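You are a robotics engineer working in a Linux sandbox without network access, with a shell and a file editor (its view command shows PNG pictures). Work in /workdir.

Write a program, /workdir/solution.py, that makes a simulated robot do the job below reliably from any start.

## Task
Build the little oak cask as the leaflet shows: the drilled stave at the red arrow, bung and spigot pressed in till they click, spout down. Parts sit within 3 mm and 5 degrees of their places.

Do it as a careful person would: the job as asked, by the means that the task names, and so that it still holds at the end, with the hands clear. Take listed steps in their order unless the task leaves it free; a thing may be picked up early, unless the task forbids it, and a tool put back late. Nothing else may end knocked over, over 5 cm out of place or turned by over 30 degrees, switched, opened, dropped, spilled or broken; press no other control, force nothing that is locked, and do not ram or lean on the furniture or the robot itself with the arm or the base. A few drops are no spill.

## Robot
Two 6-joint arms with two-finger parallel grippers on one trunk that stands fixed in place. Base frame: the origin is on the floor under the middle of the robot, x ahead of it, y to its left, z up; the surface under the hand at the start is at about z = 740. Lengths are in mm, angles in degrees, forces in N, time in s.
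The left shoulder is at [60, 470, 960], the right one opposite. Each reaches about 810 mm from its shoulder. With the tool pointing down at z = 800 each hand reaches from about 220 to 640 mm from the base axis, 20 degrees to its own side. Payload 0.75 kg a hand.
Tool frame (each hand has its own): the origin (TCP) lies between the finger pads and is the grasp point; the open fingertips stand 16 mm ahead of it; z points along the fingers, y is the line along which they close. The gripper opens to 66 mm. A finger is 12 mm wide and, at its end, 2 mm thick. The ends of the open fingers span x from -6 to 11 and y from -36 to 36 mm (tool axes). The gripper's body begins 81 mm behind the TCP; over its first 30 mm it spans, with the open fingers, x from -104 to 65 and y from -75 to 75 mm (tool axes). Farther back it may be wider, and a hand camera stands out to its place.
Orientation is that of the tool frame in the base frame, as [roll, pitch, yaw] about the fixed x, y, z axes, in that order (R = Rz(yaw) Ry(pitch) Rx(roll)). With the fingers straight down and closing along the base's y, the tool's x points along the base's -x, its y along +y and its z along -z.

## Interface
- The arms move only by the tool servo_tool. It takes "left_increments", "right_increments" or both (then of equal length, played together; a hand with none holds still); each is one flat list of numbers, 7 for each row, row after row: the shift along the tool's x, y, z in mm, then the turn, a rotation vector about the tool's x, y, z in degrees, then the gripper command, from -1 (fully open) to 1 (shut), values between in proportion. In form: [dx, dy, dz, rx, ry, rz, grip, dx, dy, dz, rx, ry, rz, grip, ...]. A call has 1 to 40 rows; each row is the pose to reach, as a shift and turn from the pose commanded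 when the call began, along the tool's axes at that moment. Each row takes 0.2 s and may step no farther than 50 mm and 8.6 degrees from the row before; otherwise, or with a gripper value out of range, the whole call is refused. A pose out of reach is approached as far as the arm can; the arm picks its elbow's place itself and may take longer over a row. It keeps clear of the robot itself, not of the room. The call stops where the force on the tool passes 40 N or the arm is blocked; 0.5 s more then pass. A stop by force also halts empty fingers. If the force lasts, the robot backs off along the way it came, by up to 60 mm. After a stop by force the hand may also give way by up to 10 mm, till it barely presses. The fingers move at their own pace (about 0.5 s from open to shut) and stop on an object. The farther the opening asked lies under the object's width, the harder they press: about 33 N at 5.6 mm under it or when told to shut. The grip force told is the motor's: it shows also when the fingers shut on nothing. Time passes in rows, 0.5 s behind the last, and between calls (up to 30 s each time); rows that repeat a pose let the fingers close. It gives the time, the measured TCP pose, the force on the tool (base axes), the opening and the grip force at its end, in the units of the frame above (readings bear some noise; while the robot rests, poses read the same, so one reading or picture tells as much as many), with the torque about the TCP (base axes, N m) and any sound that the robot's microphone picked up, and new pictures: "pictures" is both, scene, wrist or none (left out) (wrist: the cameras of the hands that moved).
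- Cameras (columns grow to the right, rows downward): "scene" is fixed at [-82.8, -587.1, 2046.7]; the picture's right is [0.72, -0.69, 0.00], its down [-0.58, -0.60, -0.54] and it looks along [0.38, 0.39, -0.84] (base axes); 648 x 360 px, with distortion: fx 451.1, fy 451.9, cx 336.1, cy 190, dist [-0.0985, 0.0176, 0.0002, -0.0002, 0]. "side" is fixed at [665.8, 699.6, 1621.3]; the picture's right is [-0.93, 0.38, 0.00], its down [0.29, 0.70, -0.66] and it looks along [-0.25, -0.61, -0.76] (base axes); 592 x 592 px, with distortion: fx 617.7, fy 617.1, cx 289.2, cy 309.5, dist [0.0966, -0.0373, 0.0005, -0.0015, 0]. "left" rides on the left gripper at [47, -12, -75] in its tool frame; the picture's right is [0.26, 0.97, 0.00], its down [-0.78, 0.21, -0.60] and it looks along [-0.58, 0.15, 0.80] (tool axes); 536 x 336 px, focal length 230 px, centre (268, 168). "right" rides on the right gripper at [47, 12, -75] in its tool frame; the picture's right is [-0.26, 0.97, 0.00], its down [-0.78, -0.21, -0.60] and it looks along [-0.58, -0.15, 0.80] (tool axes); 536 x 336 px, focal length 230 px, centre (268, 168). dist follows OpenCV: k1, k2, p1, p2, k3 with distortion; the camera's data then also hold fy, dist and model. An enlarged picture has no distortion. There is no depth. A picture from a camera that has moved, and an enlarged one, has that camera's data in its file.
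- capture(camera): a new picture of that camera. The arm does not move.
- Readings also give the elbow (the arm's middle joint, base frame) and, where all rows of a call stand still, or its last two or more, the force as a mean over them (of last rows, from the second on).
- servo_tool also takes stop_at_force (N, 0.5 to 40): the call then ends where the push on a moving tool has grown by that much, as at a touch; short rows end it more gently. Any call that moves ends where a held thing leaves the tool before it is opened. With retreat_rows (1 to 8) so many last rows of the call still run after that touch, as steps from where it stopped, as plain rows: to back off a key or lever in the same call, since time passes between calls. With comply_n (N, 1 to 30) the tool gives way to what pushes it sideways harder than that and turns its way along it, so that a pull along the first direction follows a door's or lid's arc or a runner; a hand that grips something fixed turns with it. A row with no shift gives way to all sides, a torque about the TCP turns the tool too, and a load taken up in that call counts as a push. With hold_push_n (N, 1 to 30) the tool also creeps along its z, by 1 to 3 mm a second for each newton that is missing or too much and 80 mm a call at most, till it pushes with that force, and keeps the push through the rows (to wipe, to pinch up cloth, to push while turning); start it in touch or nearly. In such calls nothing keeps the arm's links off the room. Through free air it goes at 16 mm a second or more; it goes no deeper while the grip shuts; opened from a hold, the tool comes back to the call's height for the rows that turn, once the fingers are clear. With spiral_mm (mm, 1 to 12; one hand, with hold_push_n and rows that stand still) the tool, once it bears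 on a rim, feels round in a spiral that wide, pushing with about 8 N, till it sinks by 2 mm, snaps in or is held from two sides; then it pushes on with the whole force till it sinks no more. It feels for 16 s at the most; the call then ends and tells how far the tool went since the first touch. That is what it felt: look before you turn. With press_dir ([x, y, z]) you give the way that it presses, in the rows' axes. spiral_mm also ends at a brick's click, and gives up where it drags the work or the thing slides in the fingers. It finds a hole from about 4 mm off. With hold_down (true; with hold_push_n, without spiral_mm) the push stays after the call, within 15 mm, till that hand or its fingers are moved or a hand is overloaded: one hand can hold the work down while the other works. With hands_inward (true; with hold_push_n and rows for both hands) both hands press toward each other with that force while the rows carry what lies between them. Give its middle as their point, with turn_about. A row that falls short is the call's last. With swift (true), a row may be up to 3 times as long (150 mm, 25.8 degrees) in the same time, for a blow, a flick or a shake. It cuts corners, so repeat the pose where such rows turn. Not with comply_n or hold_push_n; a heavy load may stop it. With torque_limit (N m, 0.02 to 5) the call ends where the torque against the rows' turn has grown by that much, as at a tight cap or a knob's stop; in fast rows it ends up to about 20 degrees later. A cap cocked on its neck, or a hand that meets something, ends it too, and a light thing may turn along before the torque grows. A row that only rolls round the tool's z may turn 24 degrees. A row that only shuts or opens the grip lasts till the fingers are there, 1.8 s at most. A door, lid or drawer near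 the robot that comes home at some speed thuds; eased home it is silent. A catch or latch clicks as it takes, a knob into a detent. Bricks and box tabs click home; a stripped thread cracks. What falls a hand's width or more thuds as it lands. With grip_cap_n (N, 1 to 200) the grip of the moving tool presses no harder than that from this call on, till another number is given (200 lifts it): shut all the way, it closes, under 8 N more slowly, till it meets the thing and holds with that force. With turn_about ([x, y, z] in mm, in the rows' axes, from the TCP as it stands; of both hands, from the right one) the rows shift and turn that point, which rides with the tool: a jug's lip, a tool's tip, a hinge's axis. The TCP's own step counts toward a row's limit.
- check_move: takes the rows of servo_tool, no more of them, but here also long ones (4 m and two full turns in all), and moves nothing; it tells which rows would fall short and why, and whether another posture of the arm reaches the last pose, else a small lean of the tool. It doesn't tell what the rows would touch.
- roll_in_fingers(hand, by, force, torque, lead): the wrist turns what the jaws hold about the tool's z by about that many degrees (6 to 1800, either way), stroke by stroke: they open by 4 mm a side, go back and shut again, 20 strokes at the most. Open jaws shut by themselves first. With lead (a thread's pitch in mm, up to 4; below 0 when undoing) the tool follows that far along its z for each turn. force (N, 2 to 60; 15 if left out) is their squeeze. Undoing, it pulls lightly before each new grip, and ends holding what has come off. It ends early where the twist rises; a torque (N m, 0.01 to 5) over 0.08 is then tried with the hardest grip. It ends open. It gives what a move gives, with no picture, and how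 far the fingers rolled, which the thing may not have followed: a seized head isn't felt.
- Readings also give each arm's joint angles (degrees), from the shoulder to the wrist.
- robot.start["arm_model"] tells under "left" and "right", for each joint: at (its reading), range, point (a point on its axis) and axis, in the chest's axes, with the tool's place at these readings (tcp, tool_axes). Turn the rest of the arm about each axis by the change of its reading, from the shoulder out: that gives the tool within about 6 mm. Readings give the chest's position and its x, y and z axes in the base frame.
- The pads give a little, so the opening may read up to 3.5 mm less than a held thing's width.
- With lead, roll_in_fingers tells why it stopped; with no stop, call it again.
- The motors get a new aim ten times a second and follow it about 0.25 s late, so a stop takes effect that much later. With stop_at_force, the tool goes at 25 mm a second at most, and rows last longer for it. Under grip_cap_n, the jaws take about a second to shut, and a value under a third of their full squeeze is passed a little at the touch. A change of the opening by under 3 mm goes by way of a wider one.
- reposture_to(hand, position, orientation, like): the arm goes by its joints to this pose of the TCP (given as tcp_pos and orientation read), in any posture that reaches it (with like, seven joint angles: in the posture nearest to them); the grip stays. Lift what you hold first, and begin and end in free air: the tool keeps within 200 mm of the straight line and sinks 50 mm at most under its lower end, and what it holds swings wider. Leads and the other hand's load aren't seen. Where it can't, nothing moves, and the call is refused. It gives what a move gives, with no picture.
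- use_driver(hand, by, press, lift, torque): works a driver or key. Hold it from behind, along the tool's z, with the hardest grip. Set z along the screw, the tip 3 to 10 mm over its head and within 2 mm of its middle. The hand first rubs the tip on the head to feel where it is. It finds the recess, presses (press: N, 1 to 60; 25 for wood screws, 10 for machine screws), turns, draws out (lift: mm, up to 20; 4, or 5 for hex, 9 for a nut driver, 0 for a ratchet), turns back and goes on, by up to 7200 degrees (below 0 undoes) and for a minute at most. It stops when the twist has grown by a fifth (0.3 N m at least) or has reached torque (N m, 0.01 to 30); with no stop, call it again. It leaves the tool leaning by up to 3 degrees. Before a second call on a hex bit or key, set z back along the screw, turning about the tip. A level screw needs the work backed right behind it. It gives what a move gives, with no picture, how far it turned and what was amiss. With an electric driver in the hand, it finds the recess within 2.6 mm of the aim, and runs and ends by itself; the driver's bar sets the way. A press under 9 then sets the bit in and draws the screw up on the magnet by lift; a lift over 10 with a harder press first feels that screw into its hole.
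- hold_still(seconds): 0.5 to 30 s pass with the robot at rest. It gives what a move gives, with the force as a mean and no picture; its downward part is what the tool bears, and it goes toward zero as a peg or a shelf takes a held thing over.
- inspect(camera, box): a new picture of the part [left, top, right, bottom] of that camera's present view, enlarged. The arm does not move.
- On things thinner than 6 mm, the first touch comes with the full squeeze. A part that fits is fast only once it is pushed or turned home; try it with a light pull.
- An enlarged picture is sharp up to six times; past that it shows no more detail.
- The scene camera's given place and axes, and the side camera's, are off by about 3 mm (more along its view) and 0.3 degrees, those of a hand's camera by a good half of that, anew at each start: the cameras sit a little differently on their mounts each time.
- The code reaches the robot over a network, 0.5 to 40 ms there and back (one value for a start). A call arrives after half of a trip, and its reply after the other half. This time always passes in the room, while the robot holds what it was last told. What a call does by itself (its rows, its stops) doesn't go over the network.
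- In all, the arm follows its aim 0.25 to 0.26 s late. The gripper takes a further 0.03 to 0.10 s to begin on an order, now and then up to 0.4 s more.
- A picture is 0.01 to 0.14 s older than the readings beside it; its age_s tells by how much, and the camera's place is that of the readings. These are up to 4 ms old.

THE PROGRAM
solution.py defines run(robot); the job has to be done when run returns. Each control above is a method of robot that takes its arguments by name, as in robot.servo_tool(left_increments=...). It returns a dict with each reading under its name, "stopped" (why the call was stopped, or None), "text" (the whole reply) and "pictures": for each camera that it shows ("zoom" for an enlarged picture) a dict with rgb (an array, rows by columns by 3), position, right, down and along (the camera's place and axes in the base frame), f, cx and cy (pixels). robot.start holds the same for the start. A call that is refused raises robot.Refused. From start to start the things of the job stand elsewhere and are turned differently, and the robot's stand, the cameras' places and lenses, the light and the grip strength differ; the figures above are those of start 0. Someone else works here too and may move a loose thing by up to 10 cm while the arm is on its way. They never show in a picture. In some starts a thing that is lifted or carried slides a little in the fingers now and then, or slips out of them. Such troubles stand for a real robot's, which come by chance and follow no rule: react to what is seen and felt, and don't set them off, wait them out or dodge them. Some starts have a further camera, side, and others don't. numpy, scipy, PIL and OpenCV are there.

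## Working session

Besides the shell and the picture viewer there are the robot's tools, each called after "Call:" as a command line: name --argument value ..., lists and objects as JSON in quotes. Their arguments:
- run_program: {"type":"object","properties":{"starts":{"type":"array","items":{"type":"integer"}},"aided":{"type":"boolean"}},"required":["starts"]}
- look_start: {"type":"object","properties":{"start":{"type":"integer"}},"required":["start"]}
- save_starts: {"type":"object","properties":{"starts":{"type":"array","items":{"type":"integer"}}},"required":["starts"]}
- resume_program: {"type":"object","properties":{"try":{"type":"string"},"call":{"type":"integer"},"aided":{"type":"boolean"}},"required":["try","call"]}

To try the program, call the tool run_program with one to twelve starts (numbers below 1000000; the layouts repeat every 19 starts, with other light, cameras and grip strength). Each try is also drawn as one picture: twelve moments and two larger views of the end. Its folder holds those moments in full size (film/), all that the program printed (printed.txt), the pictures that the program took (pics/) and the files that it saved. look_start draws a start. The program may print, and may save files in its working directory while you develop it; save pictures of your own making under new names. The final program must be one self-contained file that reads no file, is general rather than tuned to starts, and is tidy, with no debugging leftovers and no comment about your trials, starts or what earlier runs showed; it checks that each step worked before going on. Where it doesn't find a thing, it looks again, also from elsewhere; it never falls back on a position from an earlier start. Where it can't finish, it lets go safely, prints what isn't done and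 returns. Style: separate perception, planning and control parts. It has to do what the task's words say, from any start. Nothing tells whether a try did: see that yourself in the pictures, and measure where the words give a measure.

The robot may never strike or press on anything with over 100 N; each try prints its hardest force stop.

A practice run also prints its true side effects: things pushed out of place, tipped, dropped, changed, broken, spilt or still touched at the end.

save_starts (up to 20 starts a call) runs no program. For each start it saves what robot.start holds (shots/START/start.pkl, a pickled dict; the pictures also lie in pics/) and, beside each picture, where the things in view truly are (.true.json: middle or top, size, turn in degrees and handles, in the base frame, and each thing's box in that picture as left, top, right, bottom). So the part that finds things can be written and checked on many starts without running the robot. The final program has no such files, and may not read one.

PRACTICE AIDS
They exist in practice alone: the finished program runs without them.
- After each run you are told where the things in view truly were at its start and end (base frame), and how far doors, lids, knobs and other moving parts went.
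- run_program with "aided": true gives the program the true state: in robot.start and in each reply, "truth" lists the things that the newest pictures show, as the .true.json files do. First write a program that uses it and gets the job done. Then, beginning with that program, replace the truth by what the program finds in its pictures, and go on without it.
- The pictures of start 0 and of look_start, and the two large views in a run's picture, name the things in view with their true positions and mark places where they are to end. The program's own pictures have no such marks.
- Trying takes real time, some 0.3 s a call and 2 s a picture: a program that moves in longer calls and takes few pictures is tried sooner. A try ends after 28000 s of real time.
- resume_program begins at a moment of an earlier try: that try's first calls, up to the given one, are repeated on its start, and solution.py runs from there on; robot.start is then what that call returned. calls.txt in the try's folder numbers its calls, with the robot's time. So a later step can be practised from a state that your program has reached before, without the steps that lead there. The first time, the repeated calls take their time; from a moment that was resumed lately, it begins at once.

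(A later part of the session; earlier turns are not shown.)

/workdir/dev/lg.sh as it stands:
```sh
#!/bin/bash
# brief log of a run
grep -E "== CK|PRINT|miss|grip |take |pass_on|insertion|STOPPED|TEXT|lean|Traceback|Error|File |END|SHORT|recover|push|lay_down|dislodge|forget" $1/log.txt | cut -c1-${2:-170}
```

View /workdir/runs/020_start0/film.png

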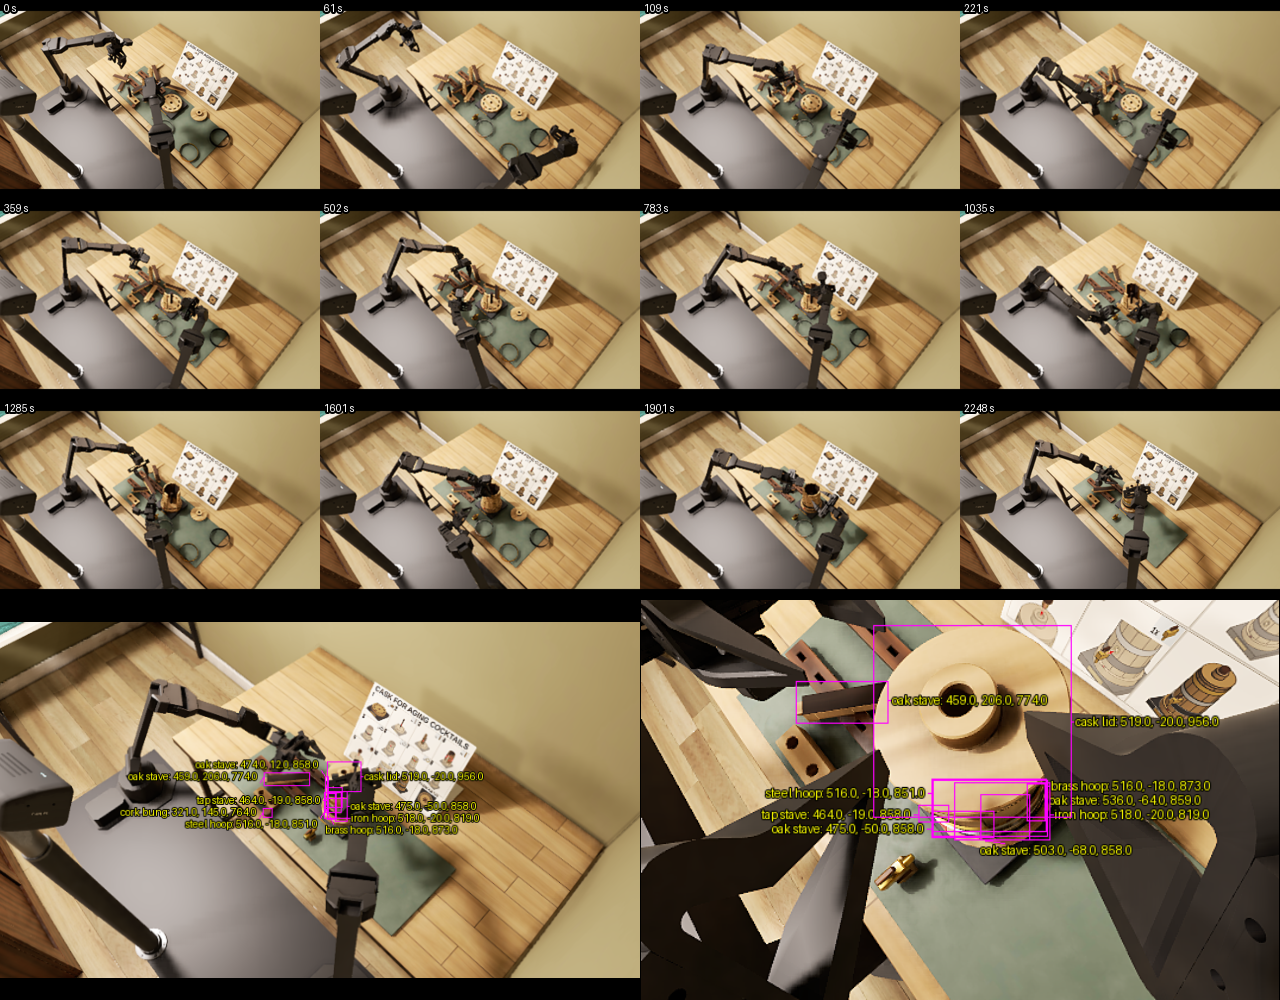

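Call:
run_program --starts '[0,2,3,4,7,13,14,17]'

```text
start 0: the program ran to its end; ended at 684 s after 314 calls; force stops 1, the hardest at 43 N; side effects: none; picture: runs/021_start0/film.png
truly, at the start (base frame, mm): tap stave middle [447.0, 170.0, 836.0], turned -90.0 degrees; oak stave middle [474.0, 140.0, 776.0], turned -72.0 degrees; oak stave middle [507.0, 350.0, 758.0], turned -176.0 degrees; oak stave middle [672.0, 308.0, 755.0], turned -89.0 degrees; oak stave middle [552.0, 224.0, 836.0], turned -90.0 degrees; oak stave middle [628.0, 254.0, 763.0], turned 154.0 degrees; oak stave middle [639.0, 70.0, 753.0], turned 31.0 degrees; oak stave middle [397.0, 364.0, 756.0], turned 121.0 degrees; oak stave middle [412.0, 404.0, 764.0], turned -169.0 degrees; oak stave middle [460.0, 228.0, 774.0], turned 80.0 degrees; iron hoop middle [566.0, -406.0, 760.0], turned 19.0 degrees; steel hoop middle [359.0, -115.0, 758.0], turned 96.0 degrees; brass hoop middle [355.0, -335.0, 758.0], turned -30.0 degrees; charred stick middle [358.0, 223.0, 813.0], turned -90.0 degrees; cask lid middle [600.0, -199.0, 766.0], turned -16.0 degrees; cork bung middle [321.0, 145.0, 764.0], turned -43.0 degrees
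truly, at the end (base frame, mm): tap stave middle [447.0, 170.0, 836.0], turned -90.0 degrees; oak stave middle [474.0, 140.0, 776.0], turned -72.0 degrees; oak stave middle [507.0, 350.0, 758.0], turned -176.0 degrees; oak stave middle [673.0, 308.0, 755.0], turned -89.0 degrees; oak stave middle [552.0, 224.0, 836.0], turned -90.0 degrees; oak stave middle [629.0, 254.0, 762.0], turned 153.0 degrees; oak stave middle [639.0, 70.0, 753.0], turned 30.0 degrees; oak stave middle [397.0, 364.0, 756.0], turned 121.0 degrees; oak stave middle [412.0, 406.0, 764.0], turned -169.0 degrees; oak stave middle [460.0, 228.0, 774.0], turned 80.0 degrees; iron hoop middle [566.0, -406.0, 760.0], turned 19.0 degrees; steel hoop middle [359.0, -115.0, 758.0], turned 96.0 degrees; brass hoop middle [354.0, -334.0, 758.0], turned -31.0 degrees; charred stick middle [358.0, 223.0, 813.0], turned -90.0 degrees; cask lid middle [386.0, -423.0, 770.0], turned -109.0 degrees; cork bung middle [386.0, -430.0, 786.0], turned -146.0 degrees
seated 0 cpu 155

start 2: the program ran to its end; ended at 714 s after 284 calls; force stops 0; side effects: none; picture: runs/021_start2/film.png
truly, at the start (base frame, mm): tap stave middle [447.0, 220.0, 836.0], turned -90.0 degrees; oak stave middle [401.0, 135.0, 756.0], turned -176.0 degrees; oak stave middle [614.0, 399.0, 768.0], turned -82.0 degrees; oak stave middle [606.0, 324.0, 756.0], turned -174.0 degrees; oak stave middle [500.0, 279.0, 756.0], turned 11.0 degrees; oak stave middle [667.0, 259.0, 755.0], turned -45.0 degrees; oak stave middle [637.0, 111.0, 757.0], turned -151.0 degrees; oak stave middle [446.0, 529.0, 749.0], turned 6.0 degrees; oak stave middle [447.0, 328.0, 836.0], turned -90.0 degrees; oak stave middle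 [352.0, 379.0, 758.0], turned 32.0 degrees; iron hoop middle [640.0, -321.0, 758.0], turned -70.0 degrees; steel hoop middle [401.0, -150.0, 758.0], turned -90.0 degrees; brass hoop middle [369.0, -300.0, 758.0], turned -13.0 degrees; charred stick middle [358.0, 273.0, 813.0], turned -90.0 degrees; cask lid middle [551.0, -145.0, 766.0], turned -90.0 degrees; cork bung middle [298.0, 231.0, 754.0], turned 41.0 degrees
truly, at the end (base frame, mm): tap stave middle [464.0, 30.0, 858.0], turned -89.0 degrees; oak stave middle [401.0, 135.0, 756.0], turned -176.0 degrees; oak stave middle [614.0, 399.0, 768.0], turned -82.0 degrees; oak stave middle [606.0, 324.0, 756.0], turned -174.0 degrees; oak stave middle [500.0, 279.0, 756.0], turned 11.0 degrees; oak stave middle [667.0, 259.0, 755.0], turned -45.0 degrees; oak stave middle [637.0, 111.0, 757.0], turned -151.0 degrees; oak stave middle [446.0, 529.0, 749.0], turned 6.0 degrees; oak stave middle [447.0, 328.0, 836.0], turned -90.0 degrees; oak stave middle [352.0, 379.0, 758.0], turned 32.0 degrees; iron hoop middle [640.0, -321.0, 758.0], turned -70.0 degrees; steel hoop middle [401.0, -150.0, 758.0], turned -90.0 degrees; brass hoop middle [369.0, -300.0, 758.0], turned -13.0 degrees; charred stick middle [358.0, 273.0, 813.0], turned -90.0 degrees; cask lid middle [551.0, -145.0, 766.0], turned -90.0 degrees; cork bung middle [298.0, 231.0, 754.0], turned 41.0 degrees
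seated 1 cpu 291

start 3: the program ran to its end; ended at 712 s after 317 calls; force stops 0; side effects: none; picture: runs/021_start3/film.png
truly, at the start (base frame, mm): tap stave middle [447.0, 120.0, 836.0], turned -90.0 degrees; oak stave middle [445.0, 21.0, 766.0], turned -88.0 degrees; oak stave middle [600.0, 325.0, 756.0], turned 38.0 degrees; oak stave middle [552.0, 228.0, 836.0], turned -90.0 degrees; oak stave middle [490.0, 257.0, 756.0], turned -172.0 degrees; oak stave middle [500.0, 198.0, 773.0], turned -169.0 degrees; oak stave middle [645.0, 87.0, 789.0], turned 103.0 degrees; oak stave middle [405.0, 393.0, 746.0], turned 117.0 degrees; oak stave middle [403.0, 349.0, 754.0], turned 118.0 degrees; oak stave middle [447.0, 174.0, 836.0], turned -90.0 degrees; iron hoop middle [548.0, -435.0, 760.0], turned 79.0 degrees; steel hoop middle [359.0, -235.0, 758.0], turned 86.0 degrees; brass hoop middle [340.0, -442.0, 756.0], turned -22.0 degrees; charred stick middle [358.0, 173.0, 813.0], turned -90.0 degrees; cask lid middle [554.0, -257.0, 766.0], turned -176.0 degrees; cork bung middle [358.0, 117.0, 771.0], turned -90.0 degrees
truly, at the end (base frame, mm): tap stave middle [642.0, -176.0, 757.0], turned -80.0 degrees; oak stave middle [445.0, 21.0, 766.0], turned -88.0 degrees; oak stave middle [600.0, 325.0, 756.0], turned 38.0 degrees; oak stave middle [552.0, 229.0, 836.0], turned -90.0 degrees; oak stave middle [491.0, 257.0, 756.0], turned -172.0 degrees; oak stave middle [500.0, 198.0, 773.0], turned -169.0 degrees; oak stave middle [645.0, 87.0, 789.0], turned 103.0 degrees; oak stave middle [405.0, 393.0, 746.0], turned 117.0 degrees; oak stave middle [403.0, 349.0, 754.0], turned 118.0 degrees; oak stave middle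 [447.0, 174.0, 836.0], turned -90.0 degrees; iron hoop middle [548.0, -435.0, 760.0], turned 79.0 degrees; steel hoop middle [359.0, -235.0, 758.0], turned 86.0 degrees; brass hoop middle [340.0, -442.0, 756.0], turned -22.0 degrees; charred stick middle [358.0, 173.0, 813.0], turned -90.0 degrees; cask lid middle [554.0, -257.0, 766.0], turned -176.0 degrees; cork bung middle [358.0, 117.0, 771.0], turned -90.0 degrees
seated 1 cpu 180

start 4: the program ran to its end; ended at 718 s after 298 calls; force stops 0; side effects: none; picture: runs/021_start4/film.png
truly, at the start (base frame, mm): tap stave middle [447.0, 220.0, 836.0], turned -90.0 degrees; oak stave middle [570.0, 230.0, 776.0], turned -71.0 degrees; oak stave middle [634.0, 492.0, 746.0], turned 89.0 degrees; oak stave middle [642.0, 479.0, 759.0], turned -179.0 degrees; oak stave middle [601.0, 372.0, 758.0], turned 15.0 degrees; oak stave middle [656.0, 313.0, 749.0], turned 5.0 degrees; oak stave middle [649.0, 161.0, 780.0], turned -85.0 degrees; oak stave middle [331.0, 470.0, 748.0], turned 81.0 degrees; oak stave middle [580.0, 336.0, 773.0], turned 80.0 degrees; oak stave middle [487.0, 362.0, 767.0], turned -178.0 degrees; iron hoop middle [610.0, -334.0, 758.0], turned 124.0 degrees; steel hoop middle [401.0, -150.0, 758.0], turned -90.0 degrees; brass hoop middle [338.0, -348.0, 756.0], turned -123.0 degrees; charred stick middle [358.0, 273.0, 813.0], turned -90.0 degrees; cask lid middle [582.0, -143.0, 766.0], turned -3.0 degrees; cork bung middle [381.0, 166.0, 762.0], turned -28.0 degrees
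truly, at the end (base frame, mm): tap stave middle [464.0, 30.0, 858.0], turned -90.0 degrees; oak stave middle [570.0, 230.0, 776.0], turned -71.0 degrees; oak stave middle [634.0, 492.0, 746.0], turned 89.0 degrees; oak stave middle [643.0, 478.0, 759.0], turned -179.0 degrees; oak stave middle [601.0, 372.0, 758.0], turned 15.0 degrees; oak stave middle [656.0, 313.0, 749.0], turned 5.0 degrees; oak stave middle [649.0, 161.0, 780.0], turned -85.0 degrees; oak stave middle [331.0, 470.0, 748.0], turned 81.0 degrees; oak stave middle [581.0, 336.0, 773.0], turned 80.0 degrees; oak stave middle [487.0, 362.0, 767.0], turned -178.0 degrees; iron hoop middle [610.0, -334.0, 758.0], turned 124.0 degrees; steel hoop middle [401.0, -150.0, 758.0], turned -90.0 degrees; brass hoop middle [339.0, -349.0, 756.0], turned -123.0 degrees; charred stick middle [358.0, 273.0, 813.0], turned -90.0 degrees; cask lid middle [582.0, -143.0, 766.0], turned -3.0 degrees; cork bung middle [388.0, 83.0, 764.0], turned 89.0 degrees
seated 1 cpu 234

start 7: the program ran to its end; ended at 794 s after 306 calls; force stops 0; side effects: none; picture: runs/021_start7/film.png
truly, at the start (base frame, mm): tap stave middle [447.0, 120.0, 836.0], turned -90.0 degrees; oak stave middle [386.0, 65.0, 763.0], turned 153.0 degrees; oak stave middle [697.0, 307.0, 748.0], turned 112.0 degrees; oak stave middle [701.0, 288.0, 762.0], turned -9.0 degrees; oak stave middle [552.0, 174.0, 836.0], turned -90.0 degrees; oak stave middle [611.0, 113.0, 756.0], turned -165.0 degrees; oak stave middle [569.0, 96.0, 776.0], turned -55.0 degrees; oak stave middle [397.0, 266.0, 756.0], turned -169.0 degrees; oak stave middle [447.0, 228.0, 836.0], turned -90.0 degrees; oak stave middle [544.0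, 275.0, 776.0], turned -32.0 degrees; iron hoop middle [624.0, -394.0, 760.0], turned -100.0 degrees; steel hoop middle [343.0, -217.0, 758.0], turned -109.0 degrees; brass hoop middle [372.0, -466.0, 758.0], turned -69.0 degrees; charred stick middle [358.0, 173.0, 813.0], turned -90.0 degrees; cask lid middle [551.0, -245.0, 766.0], turned -90.0 degrees; cork bung middle [297.0, 91.0, 754.0], turned 29.0 degrees
truly, at the end (base frame, mm): tap stave middle [464.0, -70.0, 858.0], turned -89.0 degrees; oak stave middle [385.0, 65.0, 763.0], turned 153.0 degrees; oak stave middle [697.0, 307.0, 748.0], turned 112.0 degrees; oak stave middle [702.0, 288.0, 762.0], turned -9.0 degrees; oak stave middle [552.0, 174.0, 836.0], turned -90.0 degrees; oak stave middle [611.0, 113.0, 756.0], turned -165.0 degrees; oak stave middle [569.0, 96.0, 776.0], turned -55.0 degrees; oak stave middle [397.0, 267.0, 756.0], turned -169.0 degrees; oak stave middle [447.0, 228.0, 836.0], turned -90.0 degrees; oak stave middle [544.0, 275.0, 776.0], turned -32.0 degrees; iron hoop middle [624.0, -394.0, 760.0], turned -100.0 degrees; steel hoop middle [343.0, -217.0, 758.0], turned -109.0 degrees; brass hoop middle [372.0, -466.0, 758.0], turned -69.0 degrees; charred stick middle [358.0, 173.0, 813.0], turned -90.0 degrees; cask lid middle [551.0, -245.0, 766.0], turned -90.0 degrees; cork bung middle [297.0, 91.0, 754.0], turned 29.0 degrees
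seated 1 cpu 192

start 13: the program ran to its end; ended at 723 s after 308 calls; force stops 0; side effects: none; picture: runs/021_start13/film.png
truly, at the start (base frame, mm): tap stave middle [453.0, 120.0, 836.0], turned -90.0 degrees; oak stave middle [401.0, 131.0, 756.0], turned 176.0 degrees; oak stave middle [723.0, 296.0, 749.0], turned -64.0 degrees; oak stave middle [616.0, 201.0, 756.0], turned -173.0 degrees; oak stave middle [552.0, 174.0, 836.0], turned -90.0 degrees; oak stave middle [679.0, 127.0, 762.0], turned -85.0 degrees; oak stave middle [581.0, 129.0, 766.0], turned 0.0 degrees; oak stave middle [440.0, 349.0, 753.0], turned -112.0 degrees; oak stave middle [447.0, 228.0, 836.0], turned -90.0 degrees; oak stave middle [498.0, 140.0, 756.0], turned -173.0 degrees; iron hoop middle [584.0, -418.0, 760.0], turned -75.0 degrees; steel hoop middle [367.0, -238.0, 758.0], turned -78.0 degrees; brass hoop middle [386.0, -469.0, 758.0], turned -139.0 degrees; charred stick middle [358.0, 173.0, 813.0], turned -90.0 degrees; cask lid middle [592.0, -257.0, 766.0], turned 175.0 degrees; cork bung middle [293.0, 113.0, 754.0], turned -179.0 degrees
truly, at the end (base frame, mm): tap stave middle [583.0, -173.0, 797.0], turned 172.0 degrees; oak stave middle [401.0, 131.0, 756.0], turned 176.0 degrees; oak stave middle [723.0, 296.0, 749.0], turned -64.0 degrees; oak stave middle [616.0, 201.0, 756.0], turned -173.0 degrees; oak stave middle [552.0, 174.0, 836.0], turned -90.0 degrees; oak stave middle [679.0, 127.0, 762.0], turned -85.0 degrees; oak stave middle [581.0, 128.0, 766.0], turned 0.0 degrees; oak stave middle [440.0, 349.0, 753.0], turned -112.0 degrees; oak stave middle [447.0, 228.0, 836.0], turned -90.0 degrees; oak stave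 middle [498.0, 139.0, 756.0], turned -173.0 degrees; iron hoop middle [584.0, -418.0, 760.0], turned -75.0 degrees; steel hoop middle [367.0, -238.0, 758.0], turned -78.0 degrees; brass hoop middle [386.0, -469.0, 758.0], turned -139.0 degrees; charred stick middle [358.0, 173.0, 813.0], turned -90.0 degrees; cask lid middle [592.0, -257.0, 766.0], turned 175.0 degrees; cork bung middle [293.0, 113.0, 754.0], turned -179.0 degrees
seated 1 cpu 167

start 14: the program ran to its end; ended at 764 s after 318 calls; force stops 0; side effects: none; picture: runs/021_start14/film.png
truly, at the start (base frame, mm): tap stave middle [505.0, 179.0, 838.0], turned -90.0 degrees; oak stave middle [475.0, 125.0, 784.0], turned -38.0 degrees; oak stave middle [555.0, 306.0, 756.0], turned -174.0 degrees; oak stave middle [689.0, 404.0, 749.0], turned 41.0 degrees; oak stave middle [673.0, 196.0, 756.0], turned -167.0 degrees; oak stave middle [537.0, 147.0, 756.0], turned -179.0 degrees; oak stave middle [602.0, 116.0, 836.0], turned -90.0 degrees; oak stave middle [440.0, 433.0, 755.0], turned 12.0 degrees; oak stave middle [526.0, 270.0, 773.0], turned 83.0 degrees; oak stave middle [497.0, 224.0, 836.0], turned -90.0 degrees; iron hoop middle [640.0, -408.0, 758.0], turned -68.0 degrees; steel hoop middle [391.0, -139.0, 758.0], turned -71.0 degrees; brass hoop middle [424.0, -371.0, 758.0], turned -30.0 degrees; charred stick middle [408.0, 223.0, 813.0], turned -90.0 degrees; cask lid middle [567.0, -182.0, 766.0], turned -103.0 degrees; cork bung middle [374.0, 130.0, 763.0], turned -65.0 degrees
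truly, at the end (base frame, mm): tap stave middle [505.0, 180.0, 838.0], turned -90.0 degrees; oak stave middle [475.0, 125.0, 784.0], turned -40.0 degrees; oak stave middle [555.0, 306.0, 756.0], turned -174.0 degrees; oak stave middle [689.0, 404.0, 749.0], turned 41.0 degrees; oak stave middle [673.0, 196.0, 756.0], turned -167.0 degrees; oak stave middle [537.0, 147.0, 756.0], turned -179.0 degrees; oak stave middle [602.0, 116.0, 836.0], turned -90.0 degrees; oak stave middle [440.0, 433.0, 755.0], turned 12.0 degrees; oak stave middle [526.0, 270.0, 773.0], turned 83.0 degrees; oak stave middle [497.0, 224.0, 836.0], turned -90.0 degrees; iron hoop middle [640.0, -408.0, 758.0], turned -68.0 degrees; steel hoop middle [391.0, -139.0, 758.0], turned -71.0 degrees; brass hoop middle [424.0, -371.0, 758.0], turned -30.0 degrees; charred stick middle [408.0, 223.0, 813.0], turned -90.0 degrees; cask lid middle [567.0, -182.0, 766.0], turned -103.0 degrees; cork bung middle [374.0, 130.0, 763.0], turned -65.0 degrees
seated 0 cpu 191

start 17: the program ran to its end; ended at 782 s after 327 calls; force stops 0; side effects: none; picture: runs/021_start17/film.png
truly, at the start (base frame, mm): tap stave middle [447.0, 170.0, 836.0], turned -90.0 degrees; oak stave middle [447.0, 116.0, 836.0], turned -90.0 degrees; oak stave middle [683.0, 352.0, 754.0], turned -91.0 degrees; oak stave middle [592.0, 320.0, 767.0], turned 72.0 degrees; oak stave middle [427.0, 227.0, 778.0], turned 63.0 degrees; oak stave middle [583.0, 243.0, 773.0], turned 61.0 degrees; oak stave middle [578.0, 149.0, 775.0], turned -94.0 degrees; oak stave middle [399.0, 355.0, 766.0], turned -165.0 degrees; oak stave middle [447.0, 278.0, 836.0], turned -90.0 degrees; oak stave middle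 [408.0, 234.0, 756.0], turned 1.0 degrees; iron hoop middle [577.0, -340.0, 760.0], turned -177.0 degrees; steel hoop middle [401.0, -200.0, 758.0], turned -90.0 degrees; brass hoop middle [357.0, -361.0, 758.0], turned 125.0 degrees; charred stick middle [358.0, 223.0, 813.0], turned -90.0 degrees; cask lid middle [543.0, -179.0, 766.0], turned -12.0 degrees; cork bung middle [364.0, 122.0, 762.0], turned -160.0 degrees
truly, at the end (base frame, mm): tap stave middle [634.0, -152.0, 778.0], turned -140.0 degrees; oak stave middle [447.0, 116.0, 836.0], turned -90.0 degrees; oak stave middle [683.0, 352.0, 754.0], turned -91.0 degrees; oak stave middle [593.0, 320.0, 767.0], turned 72.0 degrees; oak stave middle [427.0, 226.0, 778.0], turned 63.0 degrees; oak stave middle [583.0, 242.0, 773.0], turned 60.0 degrees; oak stave middle [579.0, 149.0, 774.0], turned -94.0 degrees; oak stave middle [399.0, 355.0, 766.0], turned -165.0 degrees; oak stave middle [447.0, 278.0, 836.0], turned -90.0 degrees; oak stave middle [408.0, 234.0, 756.0], turned 1.0 degrees; iron hoop middle [577.0, -340.0, 760.0], turned -177.0 degrees; steel hoop middle [401.0, -200.0, 758.0], turned -90.0 degrees; brass hoop middle [357.0, -361.0, 758.0], turned 125.0 degrees; charred stick middle [358.0, 223.0, 813.0], turned -90.0 degrees; cask lid middle [547.0, -187.0, 766.0], turned -17.0 degrees; cork bung middle [364.0, 122.0, 763.0], turned -160.0 degrees
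seated 1 cpu 192
```

```bash
cd /workdir; tail -50 tmp/mem.txt | awk 'NR%5==0'; grep -h END runs/021*/log.txt | cut -c1-200; dev/lg.sh runs/021_start0 200 | head -150
```

```text
 314  683.4   155  END 289 MB 1342 s {'capture': (67, 93), 'reposture_to': (4, 4), 'servo_tool': (157, 829), 'inspect': (86, 157)} 2 2 {'OPENBLAS_NUM_THREADS': '1', 'OMP_NUM_THREADS': '1'}
 308  723.1   167  END 261 MB 1300 s {'capture': (78, 165), 'reposture_to': (2, 2), 'servo_tool': (154, 732), 'inspect': (74, 137)} 2 2 {'OPENBLAS_NUM_THREADS': '1', 'OMP_NUM_THREADS': '1'}
 318  763.8   191  END 236 MB 1309 s {'capture': (108, 155), 'reposture_to': (2, 2), 'servo_tool': (123, 719), 'inspect': (85, 122)} 2 2 {'OPENBLAS_NUM_THREADS': '1', 'OMP_NUM_THREADS': '1'}
 327  782.0   192  END 268 MB 1364 s {'capture': (90, 132), 'reposture_to': (2, 2), 'servo_tool': (159, 792), 'inspect': (76, 138)} 2 2 {'OPENBLAS_NUM_THREADS': '1', 'OMP_NUM_THREADS': '1'}
 284  713.8   291  END 261 MB 1370 s {'capture': (92, 134), 'reposture_to': (2, 2), 'servo_tool': (118, 630), 'inspect': (72, 178)} 2 2 {'OPENBLAS_NUM_THREADS': '1', 'OMP_NUM_THREADS': '1'}
 317  712.0   180  END 265 MB 1303 s {'capture': (82, 120), 'reposture_to': (2, 2), 'servo_tool': (154, 761), 'inspect': (79, 133)} 2 2 {'OPENBLAS_NUM_THREADS': '1', 'OMP_NUM_THREADS': '1'}
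 298  717.6   234  END 255 MB 1312 s {'capture': (81, 124), 'reposture_to': (2, 2), 'servo_tool': (145, 729), 'inspect': (70, 115)} 2 2 {'OPENBLAS_NUM_THREADS': '1', 'OMP_NUM_THREADS': '1'}
 306  794.1   192  END 239 MB 1333 s {'capture': (88, 131), 'reposture_to': (2, 2), 'servo_tool': (163, 801), 'inspect': (53, 99)} 2 2 {'OPENBLAS_NUM_THREADS': '1', 'OMP_NUM_THREADS': '1'}
   3    3.2     3  TEXT left joints allow a turn about the tool's z of: [170.0, -170.0]
   6    7.8     3  TEXT right joints allow a turn about the tool's z of: [170.0, -170.0]
   9   14.3     6  TEXT left joints allow a turn about the tool's z of: [290.0, -60.0]
  14   31.2     8  TEXT right joints allow a turn about the tool's z of: [270.0, -70.0]
  59  154.5    38  == CK bung S(0) seated 0
  62  162.8    42  take bung@[-197.  165.  -24.] G(right,w28,o46,c0.8,f41,p[-1. -2. 12.],y[-0.87  0.5   0.  ],z[ 0.25  0.43 -0.87])
  69  179.2    43   grip right 0.0 -> 26.4 F [-1.6, -4.3, 2.1]
  71  181.1    44  == CK bung S(0) seated 0
  71  181.1    44  insertion bung@[-194.  158.   -5.] S(0) P(c0.5,s0,o40) G(right,w28,o66,c0.0,f-1,p[-1.  1. 13.],y[-0.87  0.5  -0.01],z[ 0.25  0.42 -0.87])
  81  198.6    47   miss [25.36  2.73  1.05] tip [ 0.86  2.59 25.36] rot [-0.32 -1.  ] sd 0.38
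  84  201.4    48   miss [21.78  1.17  0.33] tip [ 0.2  -1.15 21.78] rot [-0.11 -0.31] sd 0.36
  89  207.3    49   miss [19.5   1.03  0.25] tip [ 0.94 -0.43 19.5 ] rot [-0.14 -0.2 ] sd 0.36
  91  210.8    49  lean right [-0. -0. -3.] F [2.5, 1.4, 5.2] off [-0.97 -0.86 -1.26] ok
  93  210.8    50  miss [7.79 0.42 0.37] tip [-0.25 -0.34  7.79] rot [-0.05  0.37] sd 0.32
  94  213.7    50   TEXT heard: snap
  94  213.7    50   lean right [-0. -0. -8.] F [3.6, 1.6, 15.9] off [-0.31 -1.    0.92] ok
  96  213.7    51   miss [1.27 0.59 0.67] tip [-0.32 -0.49  1.27] rot [-0.45  0.5 ] sd 0.31
  97  216.1    51   lean right [ -0.1  -0.  -14. ] F [2.8, 1.9, 25.8] off [-0.26 -0.75  0.77] ok
  99  216.1    51   miss [1.2  0.48 0.58] tip [-0.28 -0.39  1.2 ] rot [-0.27  0.52] sd 0.31
 100  218.2    51   lean right [ -0.1  -0.  -20. ] F [11.8, 4.3, 33.8] off [-0.06 -0.79  0.92] ok
 102  218.2    52   miss [1.67 1.05 0.4 ] tip [-1.05  0.08  1.67] rot [0.39 0.1 ] sd 0.38
 104  222.2    52  grip right 39.9 -> 40.7 F [2.6, 1.1, 0.3]
 105  224.7    52  == CK bung S(0) seated 0
 108  224.7    54   miss fit bung 2 views 41/0.44/218 [1.31 2.31 2.74] home
 112  233.2    56   miss fit bung 4 views 68/0.41/433 [0.42 2.01 3.65] NOT HOME
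 112  233.2    56  push bung@[  79. -180.   -8.] . . .
 116  246.5    56   grip right 0.0 -> 0.0 F [11.5, 5.4, -0.9]
 120  252.4    56   lean right [-0. -0. -8.] F [-4.8, -1.1, 16.7] off [-1.87  0.28  0.41] ok
 121  253.3    56   lean right [-0. -0. -8.] F [1.6, 1.1, 18.8] off [-1.87  0.29  0.83] ok
 122  254.7    56   lean right [ -0.1  -0.  -14. ] F [-4.5, -0.6, 25.2] off [-1.98  0.28  0.7 ] ok
 123  256.4    56   STOPPED servo_tool stopped in row 4 (right hand): the force on the tool passed its limit at 43 N (the readings are from after the stop); the commanded pose is now the measured one
 123  256.4    56   TEXT stops so far: 1, the hardest at 43 N
 123  256.4    56   TEXT stopped in row 4 (right hand): the force on the tool passed its limit at 43 N (the readings are from after the stop); the commanded pose is now the measured one
 123  256.4    56   lean right [ -0.1  -0.  -20. ] F [-3.8, -1.4, 1.1] off [ 0.48 -1.19  2.64] CUT
 124  257.5    56   TEXT stops so far: 1, the hardest at 43 N
 126  261.7    56  == CK bung S(0) seated 0
 128  261.7    57   miss fit bung 1 views 32/0.56/111 [5.48 3.65 2.15] NOT HOME
 134  274.1    59   miss fit bung 3 views 84/0.51/328 [0.57 3.01 3.5 ] NOT HOME
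 134  274.1    59  push bung@[  78. -180.   -8.] . . .
 138  286.0    59   grip right 0.0 -> 0.2 F [-9.2, -4.2, -0.6]
 142  291.9    60   lean right [-0. -0. -8.] F [-4.6, -2.4, 16.9] off [-1.12 -0.43  0.17] ok
 143  292.8    60   lean right [-0. -0. -8.] F [-1.0, -1.0, 17.7] off [-1.12 -0.43  0.74] ok
 144  294.1    60   lean right [ -0.1  -0.  -14. ] F [8.5, 4.0, 28.9] off [-1.03 -0.53  0.52] ok
 147  299.8    60  == CK bung S(0) seated 0
 149  299.8    60   miss fit bung 1 views 35/0.57/111 [3.44 2.   2.2 ] NOT HOME
 153  309.2    62   miss fit bung 3 views 58/0.45/303 [0.41 3.18 2.69] NOT HOME
 153  309.2    62  == CK bung S(0) seated 0
 156  315.4    65  take bung@[  78. -181.   -7.] G(right,w28,o46,c0.4,f53,p[-1.  0. 13.],y[-0. -1.  0.],z[ 0.26 -0.   -0.97])
 163  334.9    66   grip right 0.0 -> 26.5 F [-7.1, -3.5, 2.0]
 165  336.9    66  == CK bung S(0) seated 0
 165  336.9    67  insertion bung@[  77. -181.   15.] S(0) P(c1.1,s0,o40) G(right,w28,o66,c0.0,f-1,p[-2.  0. 11.],y[ 0.01 -0.99  0.12],z[ 0.3  -0.11 -0.95])
 179  369.6    71  PRINT Setback: the bung has slid in the fingers.
 179  369.6    71  == CK bung S(0) seated 0
 179  369.6    71  insertion bung@[  80. -178.   23.] S(0) P(c0.4,s0,o40) G(right,w28,o66,c0.0,f-1,p[-2.  0. 12.],y[-0.   -1.    0.02],z[ 0.23 -0.01 -0.97])
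 196  398.7    76   miss [21.13  3.19  1.46] tip [-1.83  2.61 21.13] rot [-0.41 -1.47] sd 0.39
 200  401.7    78   miss [17.7   0.62  0.18] tip [-0.59 -0.18 17.7 ] rot [-0.11 -0.15] sd 0.36
 202  405.4    78  lean right [-0. -0. -3.] F [-8.2, -4.0, 2.4] off [-3.24 -1.81 -6.9 ] ok
 204  405.4    79  miss [0.98 1.41 0.13] tip [-1.41  0.07  0.98] rot [-0.12 -0.08] sd 0.28
 205  407.8    79   lean right [-0. -0. -8.] F [-1.3, -0.4, 17.0] off [-1.87 -0.39  0.46] ok
 207  407.8    79   miss [0.48 0.77 0.19] tip [-0.72 -0.28  0.48] rot [ 0.19 -0.07] sd 0.3
 208  410.0    79   lean right [ -0.1  -0.  -14. ] F [2.4, 0.7, 23.8] off [-1.19 -0.59 -1.26] ok
 210  410.0    80   miss [0.46 0.67 0.21] tip [-0.58 -0.34  0.46] rot [ 0.2  -0.09] sd 0.5
 211  412.3    80   lean right [ -0.1  -0.1 -20. ] F [-3.1, -1.5, 31.6] off [-0.84 -0.52 -0.49] ok
 213  412.3    81   miss [0.3  0.99 0.44] tip [-0.75 -0.65  0.3 ] rot [-0.15  0.44] sd 0.53
 215  416.3    81  grip right 40.0 -> 40.5 F [3.1, 1.1, -0.5]
 216  418.6    81  == CK bung S(0) seated 0
 219  418.6    83   miss fit bung 3 views 56/0.43/325 [1.16 4.06 1.97] NOT HOME
 223  428.7    85   miss fit bung 3 views 56/0.43/325 [1.16 4.06 1.97] NOT HOME
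 223  428.7    85  == CK bung S(0) seated 0
 226  433.3    88  take bung@[  78. -183.   -7.] G(right,w28,o46,c0.5,f43,p[-1. -2. 12.],y[ 0.87 -0.5   0.  ],z[ 0.25  0.43 -0.87])
 232  444.3    89   grip right 0.0 -> 26.1 F [-3.1, -1.7, 1.7]
 234  446.3    89  == CK bung S(0) seated 0
 234  446.3    92  lay_down bung@[  76. -182.   16.] .
 236  460.1    92   STOPPED servo_tool stopped in row 11 (right hand): the held thing left the tool; the commanded pose is now the measured one
 236  460.1    92   TEXT stopped in row 11 (right hand): the held thing left the tool; the commanded pose is now the measured one
 236  460.1    92  PRINT Setback: the bung has slipped out.
 236  460.1    92  recover bung@[-123. -443.  -30.]
 236  460.1    92   forget bung@[-123. -443.  -30.]
 252  493.6   102  == CK bung S(0) seated 0
 268  546.5   110  PRINT Setback: no bung is to be seen.
 268  546.5   110  == CK bung S(0) seated 0
 283  582.3   120  PRINT Setback: no bung is to be seen.
 283  582.3   120  == CK bung S(0) seated 0
 299  636.8   139  PRINT Setback: no bung is to be seen.
 299  636.8   139  == CK bung S(0) seated 0
 314  683.4   141   forget lid@[  81. -179.  -23.]
 314  683.4   155  PRINT Setback: no bung is to be seen.
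 314  683.4   155  == CK bung S(0) seated 0
 314  683.4   155  END 289 MB 1342 s {'capture': (67, 93), 'reposture_to': (4, 4), 'servo_tool': (157, 829), 'inspect': (86, 157)} 2 2 {'OPENBLAS_NUM_THREADS': '1', 'OMP_NUM_THREADS': '1'}tail: cannot open 'tmp/mem.txt' for reading: No such file or directory
```

```bash
cd /workdir; for s in 3 13; do echo "=== $s"; dev/lg.sh runs/021_start$s 165 | grep -v "joints allow" | awk '/spigot/{f=1} f' | head -75; done
```

```text
=== 3
 102  245.7    70  == CK spigot S(180) seated 1
 118  291.1    84  PRINT Setback: no spigot is to be seen.
 118  291.1    84  == CK spigot S(180) seated 1
 136  356.1   101  dislodge spigot@[-148.    0.  -10.]
 139  360.0   102   push spigot@[-148.    1.   -9.] . . .
 142  370.8   103    grip right 0.0 -> 0.1 F [0.9, 0.2, 0.5]
 146  376.0   103    lean right [-0. -0. -5.] F [-6.2, -7.1, 32.0] off [ 0.56  2.68 16.32] ok
 159  400.2   107  PRINT Setback: the spigot isn't where it was.
 159  400.2   107  recover spigot@[-157.  -27.   -9.]
 159  400.2   107   forget spigot@[-157.  -27.   -9.]
 172  431.4   111  == CK spigot S(180) seated 1
 175  441.3   114  take spigot@[-146.    1.  -10.] G(right,w15,o33,c0.0,f36,p[-23.   0.   3.],y[0. 1. 0.],z[ 0.71  0.   -0.71])
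 181  455.0   115   grip right 0.0 -> 23.6 F [-4.9, -7.5, 4.4]
 183  457.2   115   grip right 33.0 -> 32.6 F [-0.3, -0.6, 1.1]
 184  459.6   115  PRINT Setback: the spigot wasn't gripped as planned.
 184  459.6   115  recover spigot@[-147.    1.   -9.]
 184  459.6   115   forget spigot@[-147.    1.   -9.]
 197  487.3   128  == CK spigot S(180) seated 1
 200  505.0   131  take spigot@[-146.    1.  -10.] G(right,w15,o33,c0.4,f45,p[-23.   0.   7.],y[0. 1. 0.],z[ 0.26  0.   -0.97])
 206  517.3   132   grip right 0.0 -> 14.9 F [-3.7, -5.9, 2.2]
 211  523.6   133  == CK spigot S(180) seated 1
 211  523.6   134  insertion spigot@[-148.    0.   13.] S(180) P(c0.3,s0,o28) G(right,w16,o66,c0.0,f-1,p[-19.   2.   8.],y[ 0.01  1.   -0.05],z[ 0.24 -0.06 -0.97])
 229  558.3   143   miss [16.53  2.01  0.63] tip [-16.53  -0.31  -1.98] rot [-0.54 -0.22] sd 0.31
 232  560.9   144   miss [16.01  0.64  0.14] tip [-16.01  -0.57   0.3 ] rot [-0.07  0.11] sd 0.36
 234  564.3   144  lean right [ 3.  0. -0.] F [-4.0, -4.4, -2.0] off [10.52 -4.77  3.06] ok
 237  564.3   145  miss [-4.2   6.66  1.65] tip [ 4.2  -5.69  3.46] rot [ 0.12 -0.97] sd 0.31
 238  567.3   145   lean right [ 8.  0. -0.] F [-11.0, -5.4, -0.7] off [16.69 -7.95  2.58] ok
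 241  567.3   146   miss [-17.54   9.41   2.23] tip [17.54 -8.76  3.43] rot [ 0.88 -1.13] sd 0.4
 242  570.1   146   lean right [14.  0. -0.] F [-8.3, -5.0, -7.8] off [ 43.48 -27.76   4.99] ok
 244  570.1   147   miss [-43.25  31.38   4.43] tip [ 43.25 -31.11   4.1 ] rot [ 1.37 -0.72] sd 1.09
 245  572.7   147   lean right [20.  0. -0.] F [8.7, 7.2, -2.5] off [ 77.58 -47.8   14.89] ok
 248  572.7   148   miss [-78.68  54.64   8.67] tip [ 78.68 -51.87  17.16] rot [ 2.53 -5.32] sd 1.13
 249  575.1   148   lean right [26.   0.1 -0. ] F [1.9, 1.8, -3.9] off [ 95.39 -59.61  20.53] ok
 252  575.1   149   miss [-96.16  68.14  10.78] tip [ 96.16 -63.23  25.41] rot [ 3.52 -6.75] sd 0.35
 253  577.8   149   lean right [32.   0.1 -0. ] F [2.9, 2.1, -4.0] off [113.67 -72.91  27.55] ok
 257  577.8   150   miss [-115.19   83.53   13.22] tip [115.19 -76.61  33.28] rot [ 4.26 -9.  ] sd 0.35
 259  581.5   150  grip right 28.4 -> 29.2 F [1.4, 0.9, 0.1]
 260  583.8   150  == CK spigot S(180) seated 1
 262  583.8   151   miss fit spigot 1 views -6/0.22/154 [-3.31  1.2   6.14] NOT HOME
 266  595.7   154   miss fit spigot 2 views -26/0.18/349 [2.17 4.18 3.16] NOT HOME
 266  595.7   154  PRINT Setback: the spigot isn't where it was.
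 266  595.7   154  recover spigot@[-73.  -0.  54.]
 266  595.7   154   forget spigot@[-73.  -0.  54.]
 280  624.0   168  == CK spigot S(180) seated 1
 283  640.8   171  dislodge spigot@[-83. -92. -32.]
 286  645.2   173   push spigot@[-83. -92. -32.] . . .
 289  656.1   174    grip right 0.0 -> 0.0 F [-0.2, -0.1, 2.0]
 293  662.2   174    lean right [-0. -0. -5.] F [-2.2, -1.2, 14.4] off [0.13 0.15 2.25] ok
 294  665.7   174    lean right [ 2.3 -1.9 -5. ] F [-16.5, 0.1, 17.1] off [-13.5   15.11   1.73] ok
 300  673.9   175  == CK spigot S(180) seated 1
 300  673.9   176  dislodge spigot@[ -61. -104.  -39.]
 303  683.3   178   push spigot@[ -61. -105.  -36.] . . .
 306  692.6   179    grip right 0.0 -> 0.0 F [-2.0, -2.2, 1.1]
 310  698.0   179    lean right [-0. -0. -5.] F [-3.7, -2.0, 23.3] off [-0.64  1.17  6.64] ok
 311  700.3   179    lean right [ 1.8 -2.4 -5. ] F [-12.3, 3.4, 23.2] off [-9.9  13.61  6.59] ok
 317  712.0   180  == CK spigot S(180) seated 1
 317  712.0   180  END 265 MB 1303 s {'capture': (82, 120), 'reposture_to': (2, 2), 'servo_tool': (154, 761), 'inspect': (79, 133)} 2 2 {'OPENBLAS_NUM_THREADS': '1',
=== 13
 100  243.8    66  == CK spigot S(180) seated 1
 103  254.7    69  take spigot@[-148.   -0.  -10.] G(right,w15,o33,c0.0,f44,p[-22.   0.   4.],y[0. 1. 0.],z[ 0.26  0.   -0.97])
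 110  271.2    70   grip right 0.0 -> 15.2 F [-2.1, -1.3, 0.4]
 112  273.1    70  == CK spigot S(180) seated 1
 112  273.1    70  insertion spigot@[-147.   -0.   15.] S(180) P(c0.1,s0,o29) G(right,w17,o66,c0.0,f-1,p[-22.   1.   5.],y[-0.02  1.    0.01],z[ 0.24  0.01 -0.97])
 123  288.2    74   miss [17.25  0.59  0.46] tip [-17.25  -0.11  -0.58] rot [0.   0.46] sd 0.4
 125  291.8    74  lean right [3. 0. 0.] F [-6.5, -6.3, -2.7] off [ 9.31 -5.76  2.91] ok
 128  291.8    75  miss [-2.98  6.19  0.75] tip [ 2.98 -5.15  3.43] rot [-0.36 -0.57] sd 0.39
 129  294.6    75   lean right [8. 0. 0.] F [-10.3, -5.2, -1.7] off [18.56 -9.33  2.84] ok
 131  294.6    76   miss [-18.07   8.89   2.28] tip [18.07 -6.96  5.53] rot [ 0.88 -1.82] sd 0.43
 132  297.4    76   lean right [14.  0.  0.] F [-7.3, -2.0, -4.4] off [ 42.66 -26.26   7.57] ok
 133  297.4    76   miss [-42.66  29.22   3.77] tip [ 42.66 -28.11   7.96] rot [ 0.83 -1.93] sd 2.25
 134  299.5    76   lean right [20.  0.  0.] F [-3.7, 3.6, -6.2] off [ 60.72 -35.94   9.97] ok
 136  299.5    77   miss UNSEEN [-61.21  40.45   6.86] tip [ 61.21 -38.69  11.79] rot [ 2.31 -3.75] sd 2.33
 138  299.5    78   miss [-60.87  39.46   4.93] tip [ 60.87 -38.21   9.89] rot [1.1  1.07] sd 2.34
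 139  304.9    78   lean right [26.  0.  0.] F [5.9, 5.6, -2.9] off [ 95.57 -61.34  24.16] ok
 142  304.9    79   miss UNSEEN [-96.43  71.14  10.6 ] tip [ 96.43 -65.53  27.69] rot [ 3.38 -6.31] sd 2.39
 145  304.9    80   miss [-96.3   70.41   8.11] tip [ 96.3  -65.18  26.62] rot [ 3.52 -0.9 ] sd 2.39
 146  311.3    80   lean right [32.   0.   0.1] F [6.4, 5.1, -3.1] off [106.75 -67.44  30.16] ok
 149  311.3    81   miss [-107.22   79.27   11.11] tip [107.22 -71.68  33.85] rot [ 4.69 -6.17] sd 2.4
 151  314.7    81  grip right 28.6 -> 28.8 F [-4.2, -4.6, -0.3]
 152  317.2    81  == CK spigot S(180) seated 1
 154  317.2    82   miss fit spigot 2 views -58/0.03/256 [4.55 1.32 3.85] NOT HOME
 158  326.8    85   miss fit spigot 4 views -79/0.13/600 [ 0.58  2.84 13.33] NOT HOME
 158  326.8    85  PRINT Setback: the spigot isn't where it was.
 158  326.8    85  recover spigot@[-73.   0.  54.]
 158  326.8    85   forget spigot@[-73.   0.  54.]
 172  365.0    98  == CK spigot S(180) seated 1
 191  420.7   112  dislodge spigot@[  1. -43.   9.]
 194  434.2   113   push spigot@[  1. -43.   8.] . . .
 197  441.4   114    grip right 0.0 -> 0.0 F [0.2, -0.9, 0.9]
 201  446.6   114    lean right [-0. -0. -5.] F [-3.5, -4.6, 14.0] off [-0.58 -0.07  2.24] ok
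 202  453.6   114    lean right [-0.7 -2.9 -5. ] F [8.8, 5.6, -2.7] off [ -4.2  -17.12 -22.97] ok
 208  463.5   115  == CK spigot S(180) seated 1
 208  463.5   116  dislodge spigot@[ -1. -46.   9.]
 211  468.6   119   push spigot@[ -1. -45.   7.] . . .
 214  474.5   119    grip right 0.0 -> 0.2 F [8.7, 4.6, -0.8]
 218  480.2   120    lean right [-0. -0. -5.] F [2.0, 1.8, 12.7] off [-0.14  1.26  2.41] ok
 219  484.9   120    lean right [-0.3 -3.  -5. ] F [8.2, 4.4, -3.1] off [ -2.77 -16.71 -20.45] ok
 229  506.9   123  == CK spigot S(180) seated 1
 229  506.9   124  dislodge spigot@[  5. -46.  -0.]
 233  521.9   126   push spigot@[  1. -44.   2.] . . .
 236  530.9   127    grip right 0.0 -> 0.0 F [-4.5, -3.1, 1.2]
 240  536.4   127    lean right [-0. -0. -5.] F [0.2, 0.9, 21.6] off [-0.71  2.04  6.66] ok
 241  541.3   127    lean right [-0.4 -3.  -5. ] F [8.4, 4.9, -3.3] off [ -3.4  -18.62 -22.96] ok
 247  551.4   128  == CK spigot S(180) seated 1
 247  551.4   129  dislodge spigot@[  2. -53.  10.]
 250  555.2   131   push spigot@[  3. -50.  10.] . . .
 253  562.1   131    grip right 0.0 -> 0.1 F [-2.4, -2.9, 0.0]
 257  567.8   132    lean right [-0. -0. -5.] F [-0.4, 0.4, 11.2] off [-0.49  0.92  1.69] ok
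 258  572.1   132    lean right [ 0.2 -3.  -5. ] F [5.7, 4.9, 4.0] off [  1.41 -15.86  -9.53] ok
 270  595.0   137  PRINT Setback: the spigot isn't where it was.
 270  595.0   137  recover spigot@[  5. -81.   9.]
 270  595.0   137   forget spigot@[  5. -81.   9.]
 291  666.5   152  == CK spigot S(180) seated 1
 308  723.1   167  PRINT Setback: no spigot is to be seen.
 308  723.1   167  == CK spigot S(180) seated 1
 308  723.1   167  END 261 MB 1300 s {'capture': (78, 165), 'reposture_to': (2, 2), 'servo_tool': (154, 732), 'inspect': (74, 137)} 2 2 {'OPENBLAS_NUM_THREADS': '1',
```

```bash
cd /workdir; awk '$1>=118 && $1<=133' runs/021_start13/log.txt | cut -c1-170
```

```text
 118  285.8    73  v60 left f230 | kit 190/0.63/190 d1.7,0.1 | spigo NO 1/0.30/1 | spigo NO 2/0.32/3
 119  285.8    73  hover .
 119  285.8    73   v61 left f931 | kit 26/0.48/26 d0.2,0.1 | spigo 27/0.48/27 d0.7,0.1
 120  288.2    73   pre [17.12  1.42  0.27] tip [-17.12  -1.29  -0.58] rot [-0.03  0.24] sd 1.61
 121  288.2    74   v62 left f941 | kit 36/0.51/36 d1.3,0.1 | spigo 32/0.54/32 d1.1,0.3
 122  288.2    74   v63 scene f1803 | kit 182/0.67/182 d0.7,0.1 | spigo 7/0.44/7 d0.4,0.1
 123  288.2    74   v64 right f230 | kit 94/0.65/94 d2.5,0.3 | spigo 12/0.37/12 d0.6,0.2
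 123  288.2    74   miss [17.25  0.59  0.46] tip [-17.25  -0.11  -0.58] rot [0.   0.46] sd 0.4
 125  291.8    74  lean right [3. 0. 0.] F [-6.5, -6.3, -2.7] off [ 9.31 -5.76  2.91] ok
 125  291.8    74  pre [-2.48  7.21  1.  ] tip [ 2.48 -6.39  3.34] rot [ 0.01 -0.61] sd 2.22
 126  291.8    74  v65 left f941 | kit 48/0.56/48 d1.4,0.2 | spigo 19/0.54/19 d1.3,0.3
 127  291.8    75  v66 scene f1803 | kit 171/0.65/171 d0.4,0.0 | spigo 8/0.54/8 d0.2,0.0
 128  291.8    75  v67 right f230 | kit 128/0.65/128 d2.6,0.3 | spigo 19/0.45/19 d0.2,0.3
 128  291.8    75  miss [-2.98  6.19  0.75] tip [ 2.98 -5.15  3.43] rot [-0.36 -0.57] sd 0.39
 128  291.8    75  press_home 0
 129  294.6    75   lean right [8. 0. 0.] F [-10.3, -5.2, -1.7] off [18.56 -9.33  2.84] ok
 129  294.6    75   pre [-18.8   10.86   1.97] tip [ 18.8  -10.31   3.42] rot [ 0.65 -1.14] sd 2.22
 130  294.6    75   v68 left f954 | kit 20/0.42/20 d0.8,0.1 | spigo 10/0.53/11 d2.1,0.8
 131  294.6    76   v69 right f230 | kit 22/0.32/3 d3.6,0.5 | spigo 19/0.47/19 d0.1,0.3
 131  294.6    76   miss [-18.07   8.89   2.28] tip [18.07 -6.96  5.53] rot [ 0.88 -1.82] sd 0.43
 132  297.4    76   lean right [14.  0.  0.] F [-7.3, -2.0, -4.4] off [ 42.66 -26.26   7.57] ok
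 132  297.4    76   pre [-42.69  29.64   4.55] tip [ 42.69 -28.43   8.37] rot [ 1.46 -2.44] sd 2.27
 133  297.4    76   v70 right f230 | kit NO 0/0.25/1 | spigo 6/0.33/6 d0.2,0.9
 133  297.4    76   miss [-42.66  29.22   3.77] tip [ 42.66 -28.11   7.96] rot [ 0.83 -1.93] sd 2.25
```

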